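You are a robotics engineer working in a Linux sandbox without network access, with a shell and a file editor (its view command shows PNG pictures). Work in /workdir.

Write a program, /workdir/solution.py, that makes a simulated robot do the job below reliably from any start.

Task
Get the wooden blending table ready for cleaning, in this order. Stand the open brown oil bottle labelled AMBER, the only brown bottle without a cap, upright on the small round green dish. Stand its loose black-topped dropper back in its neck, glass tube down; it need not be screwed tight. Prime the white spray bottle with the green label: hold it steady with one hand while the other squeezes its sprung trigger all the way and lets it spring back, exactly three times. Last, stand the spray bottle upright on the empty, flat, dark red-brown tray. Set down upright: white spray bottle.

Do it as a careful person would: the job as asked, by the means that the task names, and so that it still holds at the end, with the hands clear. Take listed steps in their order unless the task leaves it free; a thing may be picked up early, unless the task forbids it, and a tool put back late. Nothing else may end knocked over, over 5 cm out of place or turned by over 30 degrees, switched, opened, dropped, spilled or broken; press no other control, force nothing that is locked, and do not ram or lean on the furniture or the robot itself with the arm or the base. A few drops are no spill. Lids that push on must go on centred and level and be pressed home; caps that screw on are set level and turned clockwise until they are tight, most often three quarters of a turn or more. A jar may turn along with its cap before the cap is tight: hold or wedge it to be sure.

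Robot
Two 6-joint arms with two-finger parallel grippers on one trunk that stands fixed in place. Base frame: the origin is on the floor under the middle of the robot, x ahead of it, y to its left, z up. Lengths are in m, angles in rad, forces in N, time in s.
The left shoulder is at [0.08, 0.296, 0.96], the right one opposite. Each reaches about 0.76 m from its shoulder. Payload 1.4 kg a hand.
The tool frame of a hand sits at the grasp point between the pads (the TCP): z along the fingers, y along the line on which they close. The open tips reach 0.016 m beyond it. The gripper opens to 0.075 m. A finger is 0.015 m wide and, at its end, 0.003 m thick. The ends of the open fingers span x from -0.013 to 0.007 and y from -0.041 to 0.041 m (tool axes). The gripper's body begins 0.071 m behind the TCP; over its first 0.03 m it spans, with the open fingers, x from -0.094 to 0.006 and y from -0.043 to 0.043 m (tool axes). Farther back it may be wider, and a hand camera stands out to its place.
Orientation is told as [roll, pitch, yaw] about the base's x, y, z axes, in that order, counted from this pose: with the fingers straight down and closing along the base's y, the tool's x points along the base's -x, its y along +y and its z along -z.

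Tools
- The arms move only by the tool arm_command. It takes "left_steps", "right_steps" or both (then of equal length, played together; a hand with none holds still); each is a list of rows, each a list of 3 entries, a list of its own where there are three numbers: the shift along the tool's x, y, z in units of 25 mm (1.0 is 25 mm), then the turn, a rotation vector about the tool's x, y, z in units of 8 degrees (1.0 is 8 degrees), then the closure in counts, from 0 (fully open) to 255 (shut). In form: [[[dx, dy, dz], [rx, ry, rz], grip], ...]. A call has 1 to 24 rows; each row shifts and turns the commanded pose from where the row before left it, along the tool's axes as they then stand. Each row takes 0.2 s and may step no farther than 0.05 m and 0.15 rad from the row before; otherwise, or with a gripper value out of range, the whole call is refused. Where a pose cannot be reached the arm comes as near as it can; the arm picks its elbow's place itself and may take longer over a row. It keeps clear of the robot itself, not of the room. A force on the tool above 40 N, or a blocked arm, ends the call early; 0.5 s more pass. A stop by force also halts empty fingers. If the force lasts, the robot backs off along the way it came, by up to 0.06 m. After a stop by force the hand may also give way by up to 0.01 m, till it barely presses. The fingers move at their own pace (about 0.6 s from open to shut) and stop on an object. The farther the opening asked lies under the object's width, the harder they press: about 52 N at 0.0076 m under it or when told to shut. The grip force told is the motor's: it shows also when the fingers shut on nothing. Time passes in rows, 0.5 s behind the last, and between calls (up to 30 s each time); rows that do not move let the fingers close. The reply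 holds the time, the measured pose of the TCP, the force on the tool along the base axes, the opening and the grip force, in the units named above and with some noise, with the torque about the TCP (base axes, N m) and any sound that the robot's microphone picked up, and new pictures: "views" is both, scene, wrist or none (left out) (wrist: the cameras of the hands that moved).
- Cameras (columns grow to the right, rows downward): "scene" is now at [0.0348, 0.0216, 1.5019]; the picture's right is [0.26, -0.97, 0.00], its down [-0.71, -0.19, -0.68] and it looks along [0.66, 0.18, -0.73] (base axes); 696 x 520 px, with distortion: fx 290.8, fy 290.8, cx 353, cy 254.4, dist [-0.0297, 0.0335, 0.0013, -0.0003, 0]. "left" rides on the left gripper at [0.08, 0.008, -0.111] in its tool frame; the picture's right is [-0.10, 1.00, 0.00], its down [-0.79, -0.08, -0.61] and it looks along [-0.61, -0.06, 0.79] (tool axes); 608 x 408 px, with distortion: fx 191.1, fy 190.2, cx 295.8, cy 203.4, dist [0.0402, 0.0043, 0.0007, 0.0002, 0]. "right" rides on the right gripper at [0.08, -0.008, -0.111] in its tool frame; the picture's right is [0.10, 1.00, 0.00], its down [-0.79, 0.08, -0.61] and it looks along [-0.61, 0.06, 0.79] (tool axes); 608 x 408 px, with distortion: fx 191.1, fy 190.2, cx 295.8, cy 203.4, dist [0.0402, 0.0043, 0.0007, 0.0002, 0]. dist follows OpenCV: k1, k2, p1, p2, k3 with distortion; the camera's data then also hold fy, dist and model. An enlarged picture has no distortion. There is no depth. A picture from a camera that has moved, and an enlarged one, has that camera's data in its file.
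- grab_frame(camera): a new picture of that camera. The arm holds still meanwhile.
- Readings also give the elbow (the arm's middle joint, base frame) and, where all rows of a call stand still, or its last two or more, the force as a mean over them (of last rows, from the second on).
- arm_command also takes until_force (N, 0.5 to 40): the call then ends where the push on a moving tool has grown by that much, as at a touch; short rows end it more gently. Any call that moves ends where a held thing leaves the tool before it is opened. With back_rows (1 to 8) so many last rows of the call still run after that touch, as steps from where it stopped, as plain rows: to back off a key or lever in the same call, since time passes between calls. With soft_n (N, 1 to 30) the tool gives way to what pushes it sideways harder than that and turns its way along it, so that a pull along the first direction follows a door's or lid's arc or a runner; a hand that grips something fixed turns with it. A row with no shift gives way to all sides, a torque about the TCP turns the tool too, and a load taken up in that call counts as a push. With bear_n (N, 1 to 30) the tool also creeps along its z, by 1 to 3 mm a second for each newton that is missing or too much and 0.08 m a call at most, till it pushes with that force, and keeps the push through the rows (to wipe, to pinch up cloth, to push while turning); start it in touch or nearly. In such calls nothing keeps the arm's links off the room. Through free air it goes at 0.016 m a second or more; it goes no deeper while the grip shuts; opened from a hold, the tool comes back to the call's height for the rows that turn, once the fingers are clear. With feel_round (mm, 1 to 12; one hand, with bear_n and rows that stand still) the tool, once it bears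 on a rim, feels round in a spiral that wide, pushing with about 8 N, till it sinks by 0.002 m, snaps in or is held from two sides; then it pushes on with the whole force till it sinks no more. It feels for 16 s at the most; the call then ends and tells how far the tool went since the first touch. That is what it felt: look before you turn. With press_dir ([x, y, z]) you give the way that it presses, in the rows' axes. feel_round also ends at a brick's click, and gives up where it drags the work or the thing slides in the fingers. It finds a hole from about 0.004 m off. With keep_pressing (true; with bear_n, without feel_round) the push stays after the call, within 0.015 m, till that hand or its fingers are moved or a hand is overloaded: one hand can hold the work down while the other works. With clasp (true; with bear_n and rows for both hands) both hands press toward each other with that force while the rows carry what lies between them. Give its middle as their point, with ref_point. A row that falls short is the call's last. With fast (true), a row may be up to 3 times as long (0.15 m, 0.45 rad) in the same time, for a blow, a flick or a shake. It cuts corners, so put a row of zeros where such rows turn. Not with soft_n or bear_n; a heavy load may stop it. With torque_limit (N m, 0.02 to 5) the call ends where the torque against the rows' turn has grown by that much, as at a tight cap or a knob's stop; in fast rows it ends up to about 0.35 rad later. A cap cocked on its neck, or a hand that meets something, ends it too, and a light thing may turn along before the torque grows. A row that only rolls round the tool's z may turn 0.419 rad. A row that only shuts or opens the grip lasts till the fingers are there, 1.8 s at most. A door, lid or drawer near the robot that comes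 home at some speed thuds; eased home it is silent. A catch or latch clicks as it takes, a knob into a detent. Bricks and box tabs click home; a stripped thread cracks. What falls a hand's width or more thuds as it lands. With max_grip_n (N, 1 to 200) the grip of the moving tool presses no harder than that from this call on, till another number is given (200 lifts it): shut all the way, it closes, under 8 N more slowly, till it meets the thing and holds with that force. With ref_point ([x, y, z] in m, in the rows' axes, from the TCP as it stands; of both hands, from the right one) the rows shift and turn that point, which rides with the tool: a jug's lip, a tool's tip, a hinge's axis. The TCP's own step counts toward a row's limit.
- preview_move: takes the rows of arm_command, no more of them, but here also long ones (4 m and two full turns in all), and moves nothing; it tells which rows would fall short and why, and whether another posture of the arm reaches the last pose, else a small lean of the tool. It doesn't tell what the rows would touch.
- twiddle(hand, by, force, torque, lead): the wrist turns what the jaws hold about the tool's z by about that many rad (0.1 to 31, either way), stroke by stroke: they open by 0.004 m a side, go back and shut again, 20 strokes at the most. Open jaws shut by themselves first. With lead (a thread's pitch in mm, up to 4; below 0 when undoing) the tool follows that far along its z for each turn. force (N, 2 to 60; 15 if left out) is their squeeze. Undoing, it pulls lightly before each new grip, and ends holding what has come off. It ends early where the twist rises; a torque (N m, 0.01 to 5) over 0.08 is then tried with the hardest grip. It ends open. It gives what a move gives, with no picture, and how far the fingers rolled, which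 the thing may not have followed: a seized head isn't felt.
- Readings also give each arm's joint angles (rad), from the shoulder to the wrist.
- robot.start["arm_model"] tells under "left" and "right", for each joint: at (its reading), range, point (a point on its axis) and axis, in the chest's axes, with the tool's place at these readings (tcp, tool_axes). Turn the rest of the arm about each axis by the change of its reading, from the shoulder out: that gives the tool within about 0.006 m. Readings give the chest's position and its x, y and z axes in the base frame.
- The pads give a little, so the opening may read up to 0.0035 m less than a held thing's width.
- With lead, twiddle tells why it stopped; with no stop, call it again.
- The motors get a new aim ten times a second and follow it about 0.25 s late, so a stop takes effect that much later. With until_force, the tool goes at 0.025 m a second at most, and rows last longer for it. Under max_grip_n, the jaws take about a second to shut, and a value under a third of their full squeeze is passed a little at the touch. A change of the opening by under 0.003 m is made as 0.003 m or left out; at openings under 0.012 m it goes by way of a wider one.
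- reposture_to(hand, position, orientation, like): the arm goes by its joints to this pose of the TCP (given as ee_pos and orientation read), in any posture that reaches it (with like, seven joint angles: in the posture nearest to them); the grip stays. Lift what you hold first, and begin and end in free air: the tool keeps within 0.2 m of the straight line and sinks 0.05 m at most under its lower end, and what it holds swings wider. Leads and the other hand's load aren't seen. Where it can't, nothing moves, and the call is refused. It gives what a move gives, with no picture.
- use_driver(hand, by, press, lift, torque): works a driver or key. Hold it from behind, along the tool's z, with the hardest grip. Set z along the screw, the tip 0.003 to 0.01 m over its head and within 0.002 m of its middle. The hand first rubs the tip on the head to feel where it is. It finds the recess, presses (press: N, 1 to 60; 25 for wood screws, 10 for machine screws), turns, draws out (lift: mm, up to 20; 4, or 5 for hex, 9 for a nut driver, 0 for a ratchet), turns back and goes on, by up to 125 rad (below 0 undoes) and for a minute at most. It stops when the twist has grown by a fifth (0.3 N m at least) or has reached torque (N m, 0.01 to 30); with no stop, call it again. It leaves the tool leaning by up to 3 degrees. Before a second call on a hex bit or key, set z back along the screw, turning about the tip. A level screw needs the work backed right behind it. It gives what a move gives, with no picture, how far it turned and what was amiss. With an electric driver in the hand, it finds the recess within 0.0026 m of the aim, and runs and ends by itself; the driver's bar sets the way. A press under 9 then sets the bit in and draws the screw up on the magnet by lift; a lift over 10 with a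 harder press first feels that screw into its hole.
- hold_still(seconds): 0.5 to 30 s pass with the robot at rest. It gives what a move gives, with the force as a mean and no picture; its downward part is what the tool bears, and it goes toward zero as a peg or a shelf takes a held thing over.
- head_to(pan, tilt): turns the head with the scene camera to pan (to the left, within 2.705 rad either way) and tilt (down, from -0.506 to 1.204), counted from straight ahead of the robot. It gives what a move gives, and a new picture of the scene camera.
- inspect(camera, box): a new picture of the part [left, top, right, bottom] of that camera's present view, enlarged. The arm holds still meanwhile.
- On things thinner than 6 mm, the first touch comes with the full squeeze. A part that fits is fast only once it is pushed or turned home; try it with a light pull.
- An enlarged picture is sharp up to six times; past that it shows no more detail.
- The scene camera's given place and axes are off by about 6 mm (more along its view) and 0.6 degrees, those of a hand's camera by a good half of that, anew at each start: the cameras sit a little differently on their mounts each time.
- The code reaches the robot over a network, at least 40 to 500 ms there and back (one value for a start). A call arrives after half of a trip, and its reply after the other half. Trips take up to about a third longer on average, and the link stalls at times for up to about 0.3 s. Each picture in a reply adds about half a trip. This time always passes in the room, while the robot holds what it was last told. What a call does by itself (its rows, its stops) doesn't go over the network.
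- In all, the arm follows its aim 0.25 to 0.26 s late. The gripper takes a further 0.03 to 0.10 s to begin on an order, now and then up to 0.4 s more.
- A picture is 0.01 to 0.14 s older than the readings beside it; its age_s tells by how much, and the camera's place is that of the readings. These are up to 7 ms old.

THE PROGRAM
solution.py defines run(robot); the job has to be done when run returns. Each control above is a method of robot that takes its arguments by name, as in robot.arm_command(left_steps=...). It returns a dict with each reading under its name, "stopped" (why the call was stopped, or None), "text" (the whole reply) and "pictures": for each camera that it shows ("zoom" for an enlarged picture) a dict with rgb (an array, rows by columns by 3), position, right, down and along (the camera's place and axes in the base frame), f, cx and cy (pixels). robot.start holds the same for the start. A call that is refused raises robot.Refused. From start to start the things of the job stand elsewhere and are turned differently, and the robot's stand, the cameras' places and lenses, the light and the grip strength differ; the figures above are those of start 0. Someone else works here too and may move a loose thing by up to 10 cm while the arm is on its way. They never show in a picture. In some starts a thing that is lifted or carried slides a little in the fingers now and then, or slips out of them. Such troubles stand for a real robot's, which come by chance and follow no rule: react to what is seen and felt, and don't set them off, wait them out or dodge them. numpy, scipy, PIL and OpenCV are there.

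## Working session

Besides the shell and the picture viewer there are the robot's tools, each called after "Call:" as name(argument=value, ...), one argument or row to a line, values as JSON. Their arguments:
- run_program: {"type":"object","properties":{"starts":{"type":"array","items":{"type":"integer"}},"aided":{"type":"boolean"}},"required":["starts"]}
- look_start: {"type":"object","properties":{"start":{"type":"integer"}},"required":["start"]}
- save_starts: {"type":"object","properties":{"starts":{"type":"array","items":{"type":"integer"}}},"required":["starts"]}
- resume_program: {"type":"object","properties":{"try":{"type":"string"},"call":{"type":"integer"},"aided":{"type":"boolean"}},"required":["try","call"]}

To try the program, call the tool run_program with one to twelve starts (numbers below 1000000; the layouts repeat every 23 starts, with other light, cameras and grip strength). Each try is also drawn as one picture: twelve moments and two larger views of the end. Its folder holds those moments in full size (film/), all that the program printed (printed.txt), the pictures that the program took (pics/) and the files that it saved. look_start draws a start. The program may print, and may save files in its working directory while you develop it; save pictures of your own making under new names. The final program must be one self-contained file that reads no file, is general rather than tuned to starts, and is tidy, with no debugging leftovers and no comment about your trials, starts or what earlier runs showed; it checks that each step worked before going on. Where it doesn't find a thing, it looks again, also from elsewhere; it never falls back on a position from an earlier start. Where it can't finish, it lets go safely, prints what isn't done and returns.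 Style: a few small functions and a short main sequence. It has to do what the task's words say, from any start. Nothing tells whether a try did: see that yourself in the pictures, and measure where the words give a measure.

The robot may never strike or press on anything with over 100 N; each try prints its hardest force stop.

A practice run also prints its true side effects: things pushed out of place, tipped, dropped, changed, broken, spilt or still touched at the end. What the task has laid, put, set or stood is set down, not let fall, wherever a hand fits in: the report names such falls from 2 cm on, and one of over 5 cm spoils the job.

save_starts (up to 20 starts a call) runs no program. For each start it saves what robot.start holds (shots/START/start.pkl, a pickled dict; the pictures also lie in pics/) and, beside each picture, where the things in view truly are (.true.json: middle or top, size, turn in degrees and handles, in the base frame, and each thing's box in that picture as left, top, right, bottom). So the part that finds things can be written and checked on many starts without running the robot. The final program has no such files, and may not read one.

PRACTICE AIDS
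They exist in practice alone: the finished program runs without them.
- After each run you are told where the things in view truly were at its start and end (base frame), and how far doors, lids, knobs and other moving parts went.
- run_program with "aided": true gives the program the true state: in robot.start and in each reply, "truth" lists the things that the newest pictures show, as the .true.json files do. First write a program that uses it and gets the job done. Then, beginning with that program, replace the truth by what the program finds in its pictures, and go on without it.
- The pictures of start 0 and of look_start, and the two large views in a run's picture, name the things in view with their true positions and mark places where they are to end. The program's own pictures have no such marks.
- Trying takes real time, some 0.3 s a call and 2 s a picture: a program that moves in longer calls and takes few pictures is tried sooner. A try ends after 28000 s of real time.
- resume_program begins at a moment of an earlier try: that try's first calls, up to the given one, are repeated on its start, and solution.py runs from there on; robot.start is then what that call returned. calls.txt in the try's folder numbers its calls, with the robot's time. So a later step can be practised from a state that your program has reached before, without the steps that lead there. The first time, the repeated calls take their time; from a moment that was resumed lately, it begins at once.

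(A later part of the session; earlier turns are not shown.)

View /workdir/runs/069_start7015/film.png

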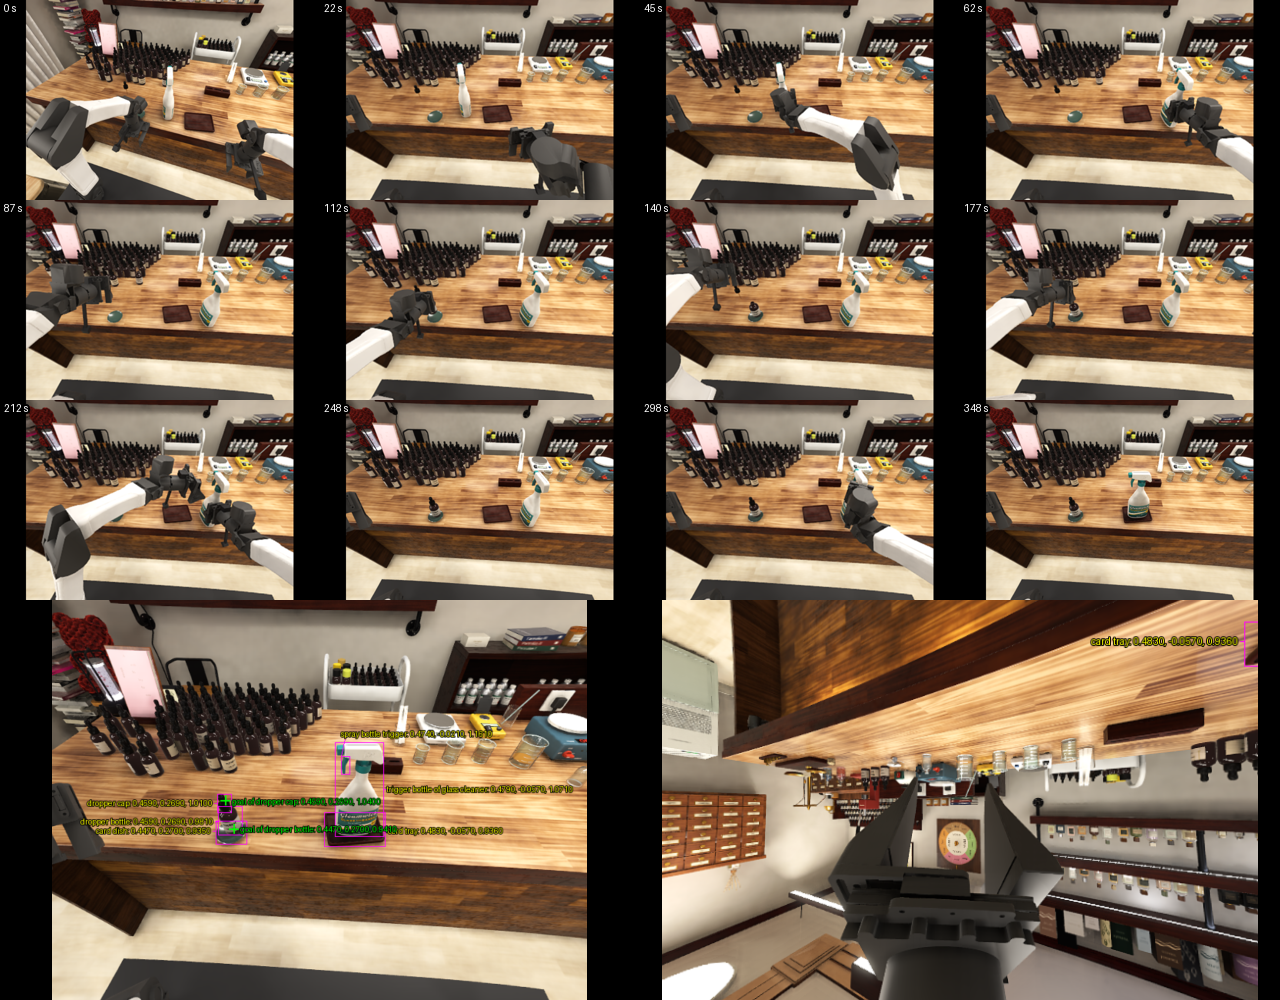

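```bash
cd /workdir; for d in runs/067_*; do echo -n "$(basename $d) clicks=$(grep -c 'TEXT click' $d/log.txt) "; grep PINCH $d/log.txt | awk '{printf "%s/%s ", $4, $5}'; echo; done; sed -n 1,40p solution.py; sed -n '570p;989p' solution.py; grep -n -i -E "run [0-9]|start [0-9]|trial|debug|todo|pickle|open\(|truth" solution.py
```

```text
067_start5103 clicks=3 0.0508/20.0 0.0748/-0.0 0.0505/20.0 0.0745/-0.0 0.0505/20.0 0.075/-0.0 
067_start5110 clicks=3 0.0524/20.0 0.0748/-0.0 0.052/20.0 0.0748/-0.0 0.0517/20.0 0.0748/-0.0 
067_start5112 clicks=3 0.0521/20.0 0.0748/-0.0 0.0519/20.0 0.0748/-0.0 0.0519/20.0 0.0748/-0.0 
067_start5115 clicks=3 0.0522/20.0 0.075/-0.0 0.0522/20.0 0.075/-0.0 0.052/20.0 0.075/-0.0 
067_start5116 clicks=3 0.0521/20.0 0.0749/-0.0 0.0521/20.0 0.0749/-0.0 0.0518/20.0 0.0749/-0.0 
067_start5117 clicks=3 0.0525/20.0 0.0749/-0.0 0.0525/20.0 0.0749/-0.0 0.0523/20.0 0.0749/-0.0 
067_start5119 clicks=3 0.0508/20.0 0.0748/-0.0 0.0505/20.0 0.0751/-0.0 0.047/20.0 0.0748/-0.0 
067_start5120 clicks=3 0.0522/20.0 0.075/-0.0 0.0522/20.0 0.075/-0.0 0.0519/20.0 0.075/-0.0 
"""Oil bottle onto the dish, dropper into its neck, spray bottle primed and stood on the tray."""
from collections import namedtuple
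from copy import copy
from itertools import cycle

import cv2
import numpy as np
from scipy.optimize import least_squares
from scipy.spatial.transform import Rotation, Slerp

TABLE = 0.93
UP = np.array([0.0, 0.0, 1.0])
DEG = np.pi / 180


class Setback(Exception):
    """A step did not go as planned."""


# ---------------------------------------------------------------- poses

Pose = namedtuple("Pose", "p R")
FINGERS_DOWN = np.diag([-1.0, 1.0, -1.0])
FINGERS_AHEAD = np.array([[0.0, 0.0, 1.0], [0.0, 1.0, 0.0], [-1.0, 0.0, 0.0]])


def rot(vector):
    return Rotation.from_rotvec(vector).as_matrix()


def rotvec(matrix):
    return Rotation.from_matrix(matrix).as_rotvec()


def unit(v):
    return v / np.linalg.norm(v, axis=-1, keepdims=True)


def level(heading):
    return np.array([np.cos(heading), np.sin(heading), 0.0])
        return np.vstack([np.c_[place(pose, own[:, :3]), own[:, 3]], linkage(self.base + self.shift, Pose(pose.p[None], pose.R[None]))[2][0]])
        rises = [fit(self.close_up(self.scene, kind, pose, 0.02), SHAPES[kind], pose, spread_of(0.1, 0.1), rounds=3)[0].p[2] - pose.p[2]
```

Call:
run_program(
  starts=[7024,7025,7026,7027,7028,7029,7030,7031,7032,7033,7034,7035],
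  aided=false,
)

```text
start 7024: the program ran to its end; ended at 344 s after 313 calls; force stops 0; side effects: none; picture: runs/070_start7024/film.png
truly, at the start (base frame, m): dropper bottle middle [0.673, 0.177, 0.977], turned -136.0 degrees; card dish middle [0.418, 0.333, 0.935], turned -137.0 degrees; trigger bottle of glass cleaner middle [0.466, 0.123, 1.065], turned 32.0 degrees; spray bottle trigger middle [0.435, 0.103, 1.155], turned to -0.0 degrees (shut 0.0, open 20.0); card tray middle [0.554, -0.151, 0.936], turned -171.0 degrees; dropper cap middle [0.662, 0.357, 1.004], turned -43.0 degrees; dropper bottle middle [0.662, 0.357, 0.977], turned -43.0 degrees; dropper cap middle [0.668, 0.406, 1.004], turned -133.0 degrees; dropper bottle middle [0.668, 0.406, 0.977], turned -133.0 degrees; dropper cap middle [0.668, 0.459, 1.004], turned 72.0 degrees; dropper bottle middle [0.668, 0.459, 0.977], turned 72.0 degrees; dropper cap middle [0.627, 0.601, 1.004], turned -126.0 degrees; dropper bottle middle [0.627, 0.601, 0.977], turned -126.0 degrees
truly, at the end (base frame, m): dropper bottle middle [0.423, 0.335, 0.981], turned -126.0 degrees; card dish middle [0.418, 0.333, 0.935], turned -137.0 degrees; dropper cap middle [0.423, 0.335, 1.01], turned -101.0 degrees; trigger bottle of glass cleaner middle [0.543, -0.151, 1.071], turned 9.0 degrees; spray bottle trigger middle [0.507, -0.157, 1.161], turned to -0.0 degrees (shut 0.0, open 20.0); card tray middle [0.554, -0.151, 0.936], turned -171.0 degrees
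truly, parts that move: spray bottle trigger turns from 0 (shut) to 20 (open) degrees: -0 at the start, -0 to 20 on the way, -0 at the end; balance power switch turns from -10 (shut) to 10 (open) degrees: -10 at the start, -10 to -10 on the way, -10 at the end
Done.

start 7025: the program ran to its end; ended at 233 s after 251 calls; force stops 0; side effects: none; picture: runs/070_start7025/film.png
truly, at the start (base frame, m): dropper bottle middle [0.636, 0.187, 0.977], turned -33.0 degrees; card dish middle [0.431, 0.185, 0.935], turned -167.0 degrees; dropper cap middle [0.57, 0.3, 0.985], turned -90.0 degrees; trigger bottle of glass cleaner middle [0.433, 0.012, 1.065], turned 35.0 degrees; spray bottle trigger middle [0.403, -0.009, 1.155], turned to -0.0 degrees (shut 0.0, open 20.0); card tray middle [0.609, -0.127, 0.936], turned 57.0 degrees; dropper bottle middle [0.712, 0.257, 0.977], turned -43.0 degrees; dropper bottle middle [0.718, 0.306, 0.977], turned -133.0 degrees; dropper bottle middle [0.718, 0.359, 0.977], turned 72.0 degrees; dropper bottle middle [0.677, 0.501, 0.977], turned -126.0 degrees; dropper cap middle [0.712, 0.257, 1.004], turned -43.0 degrees; dropper cap middle [0.718, 0.306, 1.004], turned -133.0 degrees; dropper cap middle [0.718, 0.359, 1.004], turned 72.0 degrees; dropper cap middle [0.677, 0.501, 1.004], turned -126.0 degrees; blotter stand middle [0.74, -0.25, 0.95], turned -90.0 degrees
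truly, at the end (base frame, m): dropper bottle middle [0.433, 0.185, 0.981], turned -69.0 degrees; card dish middle [0.431, 0.185, 0.935], turned -167.0 degrees; dropper cap middle [0.433, 0.185, 1.01], turned -117.0 degrees; trigger bottle of glass cleaner middle [0.605, -0.128, 1.071], turned 58.0 degrees; spray bottle trigger middle [0.586, -0.159, 1.161], turned to -0.0 degrees (shut 0.0, open 20.0); card tray middle [0.609, -0.127, 0.936], turned 57.0 degrees
truly, parts that move: spray bottle trigger turns from 0 (shut) to 20 (open) degrees: -0 at the start, -0 to 20 on the way, -0 at the end
Done.

start 7026: the program ran to its end; ended at 441 s after 357 calls; force stops 0; side effects: none; picture: runs/070_start7026/film.png
truly, at the start (base frame, m): dropper bottle middle [0.644, 0.179, 0.977], turned -80.0 degrees; card dish middle [0.455, 0.234, 0.935], turned -131.0 degrees; dropper cap middle [0.57, 0.3, 0.985], turned -90.0 degrees; trigger bottle of glass cleaner middle [0.562, 0.023, 1.065], turned 103.0 degrees; spray bottle trigger middle [0.57, -0.013, 1.155], turned to -0.0 degrees (shut 0.0, open 20.0); card tray middle [0.473, -0.235, 0.936], turned 3.0 degrees; dropper bottle middle [0.712, 0.257, 0.977], turned -43.0 degrees; dropper bottle middle [0.718, 0.306, 0.977], turned -133.0 degrees; dropper bottle middle [0.718, 0.359, 0.977], turned 72.0 degrees; dropper bottle middle [0.677, 0.501, 0.977], turned -126.0 degrees; dropper cap middle [0.712, 0.257, 1.004], turned -43.0 degrees; dropper cap middle [0.718, 0.306, 1.004], turned -133.0 degrees; dropper cap middle [0.718, 0.359, 1.004], turned 72.0 degrees; dropper cap middle [0.677, 0.501, 1.004], turned -126.0 degrees
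truly, at the end (base frame, m): dropper bottle middle [0.46, 0.234, 0.981], turned -85.0 degrees; card dish middle [0.455, 0.234, 0.935], turned -131.0 degrees; dropper cap middle [0.46, 0.234, 1.01], turned -116.0 degrees; trigger bottle of glass cleaner middle [0.476, -0.234, 1.071], turned 168.0 degrees; spray bottle trigger middle [0.512, -0.242, 1.161], turned to -0.0 degrees (shut 0.0, open 20.0); card tray middle [0.473, -0.235, 0.936], turned 3.0 degrees
truly, parts that move: spray bottle trigger turns from 0 (shut) to 20 (open) degrees: -0 at the start, -0 to 20 on the way, -0 at the end
Done.

start 7027: the program ran to its end; ended at 280 s after 278 calls; force stops 0; side effects: none; picture: runs/070_start7027/film.png
truly, at the start (base frame, m): dropper bottle middle [0.707, 0.025, 0.977], turned 87.0 degrees; card dish middle [0.426, 0.075, 0.935], turned 79.0 degrees; dropper cap middle [0.57, 0.2, 0.985], turned -90.0 degrees; trigger bottle of glass cleaner middle [0.483, -0.069, 1.065], turned -105.0 degrees; spray bottle trigger middle [0.492, -0.033, 1.155], turned to -0.0 degrees (shut 0.0, open 20.0); card tray middle [0.529, -0.234, 0.936], turned -84.0 degrees; dropper bottle middle [0.677, 0.401, 0.977], turned -126.0 degrees; dropper cap middle [0.677, 0.401, 1.004], turned -126.0 degrees; dropper bottle middle [0.681, 0.455, 0.977], turned 167.0 degrees; dropper bottle middle [0.718, 0.259, 0.977], turned 72.0 degrees; dropper cap middle [0.681, 0.455, 1.004], turned 167.0 degrees; dropper bottle middle [0.718, 0.206, 0.977], turned -133.0 degrees; dropper cap middle [0.718, 0.259, 1.004], turned 72.0 degrees; dropper bottle middle [0.712, 0.157, 0.977], turned -43.0 degrees; dropper cap middle [0.718, 0.206, 1.004],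 turned -133.0 degrees; blotter stand middle [0.74, -0.35, 0.95], turned -90.0 degrees
truly, at the end (base frame, m): dropper bottle middle [0.425, 0.066, 0.981], turned 79.0 degrees; card dish middle [0.426, 0.075, 0.935], turned 79.0 degrees; dropper cap middle [0.425, 0.066, 1.01], turned -171.0 degrees; trigger bottle of glass cleaner middle [0.529, -0.232, 1.071], turned -85.0 degrees; spray bottle trigger middle [0.525, -0.195, 1.161], turned to -0.0 degrees (shut 0.0, open 20.0); card tray middle [0.529, -0.234, 0.936], turned -84.0 degrees
truly, parts that move: spray bottle trigger turns from 0 (shut) to 20 (open) degrees: -0 at the start, -0 to 20 on the way, -0 at the end
Done.

start 7028: the program ran to its end; ended at 407 s after 335 calls; force stops 0; side effects: none; picture: runs/070_start7028/film.png
truly, at the start (base frame, m): dropper bottle middle [0.641, 0.285, 0.977], turned -26.0 degrees; card dish middle [0.481, 0.383, 0.935], turned -32.0 degrees; trigger bottle of glass cleaner middle [0.33, 0.244, 1.065], turned 44.0 degrees; spray bottle trigger middle [0.304, 0.219, 1.155], turned to -0.0 degrees (shut 0.0, open 20.0); card tray middle [0.505, 0.034, 0.936], turned 112.0 degrees; dropper cap middle [0.612, 0.457, 1.004], turned -43.0 degrees; dropper bottle middle [0.612, 0.457, 0.977], turned -43.0 degrees; dropper cap middle [0.618, 0.506, 1.004], turned -133.0 degrees; dropper bottle middle [0.618, 0.506, 0.977], turned -133.0 degrees; dropper cap middle [0.618, 0.559, 1.004], turned 72.0 degrees; dropper bottle middle [0.618, 0.559, 0.977], turned 72.0 degrees; dropper bottle middle [0.716, 0.4, 0.994], turned 146.0 degrees; dropper bottle middle [0.716, 0.349, 0.994], turned -145.0 degrees; dropper cap middle [0.577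, 0.701, 1.004], turned -126.0 degrees; dropper bottle middle [0.713, 0.457, 0.994], turned 170.0 degrees; dropper bottle middle [0.577, 0.701, 0.977], turned -126.0 degrees
truly, at the end (base frame, m): dropper bottle middle [0.484, 0.384, 0.981], turned -35.0 degrees; card dish middle [0.481, 0.383, 0.935], turned -32.0 degrees; dropper cap middle [0.484, 0.384, 1.01], turned -100.0 degrees; trigger bottle of glass cleaner middle [0.504, 0.035, 1.071], turned 109.0 degrees; spray bottle trigger middle [0.515, 0.001, 1.161], turned to -0.0 degrees (shut 0.0, open 20.0); card tray middle [0.505, 0.034, 0.936], turned 112.0 degrees; dropper cap middle [0.612, 0.457, 1.004], turned -43.0 degrees; dropper cap middle [0.618, 0.506, 1.004], turned -133.0 degrees; dropper bottle middle [0.612, 0.457, 0.977], turned -43.0 degrees; dropper cap middle [0.618, 0.559, 1.004], turned 72.0 degrees; dropper bottle middle [0.618, 0.506, 0.977], turned -133.0 degrees; dropper bottle middle [0.618, 0.559, 0.977], turned 72.0 degrees
truly, parts that move: spray bottle trigger turns from 0 (shut) to 20 (open) degrees: -0 at the start, -0 to 20 on the way, -0 at the end
Done.

start 7029: the program ran to its end; ended at 396 s after 330 calls; force stops 0; side effects: none; picture: runs/070_start7029/film.png
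truly, at the start (base frame, m): dropper bottle middle [0.679, 0.155, 0.977], turned 9.0 degrees; card dish middle [0.5, 0.196, 0.935], turned -73.0 degrees; dropper cap middle [0.57, 0.3, 0.985], turned -90.0 degrees; trigger bottle of glass cleaner middle [0.522, 0.052, 1.065], turned -63.0 degrees; spray bottle trigger middle [0.505, 0.085, 1.155], turned to -0.0 degrees (shut 0.0, open 20.0); card tray middle [0.468, -0.155, 0.936], turned -30.0 degrees; dropper bottle middle [0.712, 0.257, 0.977], turned -43.0 degrees; dropper bottle middle [0.718, 0.306, 0.977], turned -133.0 degrees; dropper bottle middle [0.718, 0.359, 0.977], turned 72.0 degrees; dropper bottle middle [0.677, 0.501, 0.977], turned -126.0 degrees; dropper cap middle [0.712, 0.257, 1.004], turned -43.0 degrees; dropper cap middle [0.718, 0.306, 1.004], turned -133.0 degrees; dropper cap middle [0.718, 0.359, 1.004], turned 72.0 degrees; blotter stand middle [0.74, -0.25, 0.95], turned -90.0 degrees; dropper cap middle [0.677, 0.501, 1.004], turned -126.0 degrees
truly, at the end (base frame, m): dropper bottle middle [0.506, 0.197, 0.981], turned 18.0 degrees; card dish middle [0.5, 0.196, 0.935], turned -73.0 degrees; dropper cap middle [0.506, 0.197, 1.01], turned -106.0 degrees; trigger bottle of glass cleaner middle [0.465, -0.155, 1.071], turned -29.0 degrees; spray bottle trigger middle [0.433, -0.138, 1.161], turned to -0.0 degrees (shut 0.0, open 20.0); card tray middle [0.468, -0.155, 0.936], turned -30.0 degrees
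truly, parts that move: spray bottle trigger turns from 0 (shut) to 20 (open) degrees: -0 at the start, -0 to 20 on the way, -0 at the end
Done.

start 7030: the program ran to its end; ended at 299 s after 312 calls; force stops 0; side effects: none; picture: runs/070_start7030/film.png
truly, at the start (base frame, m): dropper bottle middle [0.607, 0.165, 0.977], turned 3.0 degrees; card dish middle [0.428, 0.142, 0.935], turned -5.0 degrees; dropper cap middle [0.57, 0.3, 0.985], turned -90.0 degrees; trigger bottle of glass cleaner middle [0.467, 0.032, 1.065], turned -170.0 degrees; card tray middle [0.534, -0.218, 0.936], turned -158.0 degrees; dropper bottle middle [0.712, 0.257, 0.977], turned -43.0 degrees; dropper bottle middle [0.718, 0.306, 0.977], turned -133.0 degrees; dropper cap middle [0.712, 0.257, 1.004], turned -43.0 degrees; dropper bottle middle [0.718, 0.359, 0.977], turned 72.0 degrees; blotter stand middle [0.74, -0.25, 0.95], turned -90.0 degrees; dropper cap middle [0.718, 0.306, 1.004], turned -133.0 degrees
truly, at the end (base frame, m): dropper bottle middle [0.433, 0.14, 0.981], turned -17.0 degrees; card dish middle [0.428, 0.142, 0.935], turned -5.0 degrees; dropper cap middle [0.433, 0.14, 1.01], turned -140.0 degrees; trigger bottle of glass cleaner middle [0.53, -0.215, 1.071], turned -158.0 degrees; spray bottle trigger middle [0.564, -0.201, 1.161], turned to -0.0 degrees (shut 0.0, open 20.0); card tray middle [0.534, -0.218, 0.936], turned -158.0 degrees
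truly, parts that move: spray bottle trigger turns from 0 (shut) to 20 (open) degrees: -0 at the start, -0 to 20 on the way, -0 at the end
Done.

start 7031: the program ran to its end; ended at 411 s after 333 calls; force stops 0; side effects: none; picture: runs/070_start7031/film.png
truly, at the start (base frame, m): dropper bottle middle [0.623, 0.106, 0.977], turned 15.0 degrees; card dish middle [0.464, 0.067, 0.935], turned -125.0 degrees; dropper cap middle [0.57, 0.2, 0.985], turned -90.0 degrees; trigger bottle of glass cleaner middle [0.544, -0.059, 1.065], turned -167.0 degrees; spray bottle trigger middle [0.58, -0.051, 1.155], turned to -0.0 degrees (shut 0.0, open 20.0); card tray middle [0.467, -0.224, 0.936], turned -5.0 degrees; dropper bottle middle [0.677, 0.401, 0.977], turned -126.0 degrees; dropper cap middle [0.677, 0.401, 1.004], turned -126.0 degrees; dropper bottle middle [0.681, 0.455, 0.977], turned 167.0 degrees; dropper bottle middle [0.718, 0.259, 0.977], turned 72.0 degrees; dropper cap middle [0.681, 0.455, 1.004], turned 167.0 degrees; dropper bottle middle [0.718, 0.206, 0.977], turned -133.0 degrees; dropper cap middle [0.718, 0.259, 1.004], turned 72.0 degrees; dropper bottle middle [0.712, 0.157, 0.977], turned -43.0 degrees; dropper cap middle [0.718, 0.206, 1.004], turned -133.0 degrees
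truly, at the end (base frame, m): dropper bottle middle [0.464, 0.07, 0.981], turned -28.0 degrees; card dish middle [0.464, 0.067, 0.935], turned -126.0 degrees; dropper cap middle [0.464, 0.07, 1.01], turned -163.0 degrees; trigger bottle of glass cleaner middle [0.467, -0.224, 1.071], turned 174.0 degrees; spray bottle trigger middle [0.504, -0.227, 1.161], turned to -0.0 degrees (shut 0.0, open 20.0); card tray middle [0.467, -0.224, 0.936], turned -5.0 degrees
truly, parts that move: spray bottle trigger turns from 0 (shut) to 20 (open) degrees: -0 at the start, -0 to 20 on the way, -0 at the end
Done.

start 7032: the program ran to its end; ended at 533 s after 365 calls; force stops 0; side effects: none; picture: runs/070_start7032/film.png
truly, at the start (base frame, m): dropper bottle middle [0.651, -0.124, 0.977], turned -169.0 degrees; card dish middle [0.434, -0.123, 0.935], turned -30.0 degrees; dropper cap middle [0.57, 0.1, 0.985], turned -90.0 degrees; trigger bottle of glass cleaner middle [0.559, -0.191, 1.065], turned 77.0 degrees; spray bottle trigger middle [0.551, -0.227, 1.155], turned to -0.0 degrees (shut 0.0, open 20.0); card tray middle [0.542, -0.374, 0.936], turned 129.0 degrees; dropper bottle middle [0.677, 0.301, 0.977], turned -126.0 degrees; dropper bottle middle [0.681, 0.355, 0.977], turned 167.0 degrees; dropper cap middle [0.677, 0.301, 1.004], turned -126.0 degrees; dropper cap middle [0.681, 0.355, 1.004], turned 167.0 degrees; dropper bottle middle [0.725, 0.395, 0.977], turned -73.0 degrees; dropper bottle middle [0.718, 0.159, 0.977], turned 72.0 degrees; dropper cap middle [0.725, 0.395, 1.004], turned -73.0 degrees
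truly, at the end (base frame, m): dropper bottle middle [0.445, -0.13, 0.981], turned -173.0 degrees; card dish middle [0.434, -0.123, 0.935], turned -30.0 degrees; dropper cap middle [0.445, -0.13, 1.01], turned 119.0 degrees; trigger bottle of glass cleaner middle [0.534, -0.369, 1.071], turned 127.0 degrees; spray bottle trigger middle [0.556, -0.399, 1.161], turned to -0.0 degrees (shut 0.0, open 20.0); card tray middle [0.542, -0.374, 0.936], turned 129.0 degrees
truly, parts that move: spray bottle trigger turns from 0 (shut) to 20 (open) degrees: -0 at the start, -0 to 20 on the way, -0 at the end
Done.

start 7033: the program ran to its end; ended at 380 s after 316 calls; force stops 0; side effects: none; picture: runs/070_start7033/film.png
truly, at the start (base frame, m): dropper bottle middle [0.662, 0.207, 0.977], turned 51.0 degrees; card dish middle [0.443, 0.225, 0.935], turned 56.0 degrees; dropper cap middle [0.52, 0.35, 0.985], turned -90.0 degrees; trigger bottle of glass cleaner middle [0.502, 0.099, 1.065], turned -169.0 degrees; card tray middle [0.447, -0.078, 0.936], turned -121.0 degrees; dropper cap middle [0.662, 0.307, 1.004], turned -43.0 degrees; dropper bottle middle [0.662, 0.307, 0.977], turned -43.0 degrees; dropper cap middle [0.668, 0.356, 1.004], turned -133.0 degrees; dropper bottle middle [0.668, 0.356, 0.977], turned -133.0 degrees; dropper cap middle [0.668, 0.409, 1.004], turned 72.0 degrees; dropper bottle middle [0.668, 0.409, 0.977], turned 72.0 degrees; dropper cap middle [0.627, 0.551, 1.004], turned -126.0 degrees; dropper bottle middle [0.627, 0.551, 0.977], turned -126.0 degrees; dropper cap middle [0.723, 0.448, 1.004], turned 142.0 degrees; dropper cap middle [0.631, 0.605, 1.004], turned 167.0 degrees; dropper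 bottle middle [0.723, 0.448, 0.977], turned 142.0 degrees
truly, at the end (base frame, m): dropper bottle middle [0.447, 0.227, 0.981], turned 52.0 degrees; card dish middle [0.443, 0.225, 0.935], turned 56.0 degrees; dropper cap middle [0.447, 0.227, 1.01], turned -132.0 degrees; trigger bottle of glass cleaner middle [0.445, -0.076, 1.071], turned -117.0 degrees; spray bottle trigger middle [0.462, -0.043, 1.161], turned to -0.0 degrees (shut 0.0, open 20.0); card tray middle [0.447, -0.078, 0.936], turned -121.0 degrees; dropper cap middle [0.627, 0.551, 1.004], turned -126.0 degrees; dropper cap middle [0.668, 0.409, 1.004], turned 72.0 degrees; dropper cap middle [0.668, 0.356, 1.004], turned -133.0 degrees; dropper cap middle [0.662, 0.307, 1.004], turned -43.0 degrees
truly, parts that move: spray bottle trigger turns from 0 (shut) to 20 (open) degrees: -0 at the start, -0 to 20 on the way, -0 at the end
Done.

start 7034: the program ran to its end; ended at 334 s after 259 calls; force stops 0; side effects: none; picture: runs/070_start7034/film.png
truly, at the start (base frame, m): dropper bottle middle [0.698, 0.139, 0.977], turned -122.0 degrees; card dish middle [0.584, 0.16, 0.935], turned -59.0 degrees; dropper cap middle [0.57, 0.3, 0.985], turned -90.0 degrees; trigger bottle of glass cleaner middle [0.438, -0.004, 1.065], turned 149.0 degrees; spray bottle trigger middle [0.47, -0.023, 1.155], turned to -0.0 degrees (shut 0.0, open 20.0); card tray middle [0.561, -0.224, 0.936], turned 135.0 degrees; dropper bottle middle [0.712, 0.257, 0.977], turned -43.0 degrees; dropper bottle middle [0.718, 0.306, 0.977], turned -133.0 degrees; dropper bottle middle [0.718, 0.359, 0.977], turned 72.0 degrees; dropper bottle middle [0.677, 0.501, 0.977], turned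 -126.0 degrees; dropper cap middle [0.712, 0.257, 1.004], turned -43.0 degrees; dropper cap middle [0.718, 0.306, 1.004], turned -133.0 degrees; dropper cap middle [0.718, 0.359, 1.004], turned 72.0 degrees; blotter stand middle [0.74, -0.25, 0.95], turned -90.0 degrees; dropper cap middle [0.677, 0.501, 1.004], turned -126.0 degrees
truly, at the end (base frame, m): dropper bottle middle [0.587, 0.16, 0.981], turned -121.0 degrees; card dish middle [0.584, 0.16, 0.935], turned -59.0 degrees; dropper cap middle [0.587, 0.16, 1.01], turned -133.0 degrees; trigger bottle of glass cleaner middle [0.552, -0.219, 1.071], turned 123.0 degrees; spray bottle trigger middle [0.572, -0.249, 1.161], turned to -0.0 degrees (shut 0.0, open 20.0); card tray middle [0.561, -0.224, 0.936], turned 135.0 degrees
truly, parts that move: spray bottle trigger turns from 0 (shut) to 20 (open) degrees: -0 at the start, -0 to 20 on the way, -0 at the end
Done.

start 7035: the program ran to its end; ended at 273 s after 263 calls; force stops 0; side effects: none; picture: runs/070_start7035/film.png
truly, at the start (base frame, m): dropper bottle middle [0.664, 0.05, 0.977], turned 103.0 degrees; card dish middle [0.496, 0.067, 0.935], turned -121.0 degrees; dropper cap middle [0.52, 0.25, 0.985], turned -90.0 degrees; trigger bottle of glass cleaner middle [0.542, -0.069, 1.065], turned 66.0 degrees; spray bottle trigger middle [0.527, -0.103, 1.155], turned to -0.0 degrees (shut 0.0, open 20.0); card tray middle [0.403, -0.141, 0.936], turned -99.0 degrees; dropper cap middle [0.627, 0.451, 1.004], turned -126.0 degrees; dropper bottle middle [0.627, 0.451, 0.977], turned -126.0 degrees; dropper cap middle [0.668, 0.309, 1.004], turned 72.0 degrees; dropper cap middle [0.668, 0.256,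 1.004], turned -133.0 degrees; dropper bottle middle [0.668, 0.309, 0.977], turned 72.0 degrees; dropper cap middle [0.662, 0.207, 1.004], turned -43.0 degrees; dropper bottle middle [0.668, 0.256, 0.977], turned -133.0 degrees; dropper bottle middle [0.662, 0.207, 0.977], turned -43.0 degrees; dropper cap middle [0.631, 0.505, 1.004], turned 167.0 degrees; dropper bottle middle [0.631, 0.505, 0.977], turned 167.0 degrees
truly, at the end (base frame, m): dropper bottle middle [0.5, 0.066, 0.981], turned 82.0 degrees; card dish middle [0.496, 0.067, 0.935], turned -121.0 degrees; dropper cap middle [0.5, 0.066, 1.01], turned -150.0 degrees; trigger bottle of glass cleaner middle [0.404, -0.144, 1.071], turned 76.0 degrees; spray bottle trigger middle [0.395, -0.18, 1.161], turned to -0.0 degrees (shut 0.0, open 20.0); card tray middle [0.403, -0.141, 0.936], turned -99.0 degrees; dropper cap middle [0.627, 0.451, 1.004], turned -126.0 degrees; dropper cap middle [0.631, 0.505, 1.004], turned 167.0 degrees; dropper bottle middle [0.627, 0.451, 0.977], turned -126.0 degrees
truly, parts that move: spray bottle trigger turns from 0 (shut) to 20 (open) degrees: -0 at the start, -0 to 20 on the way, -0 at the end
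Done.
```

```bash
cd /workdir && cmp solution.py dev/sol_069.py && echo "identical to tested build" && python3 -m py_compile solution.py && echo compiles && wc -l solution.py
```

```text
identical to tested build
compiles
1615 solution.py
```

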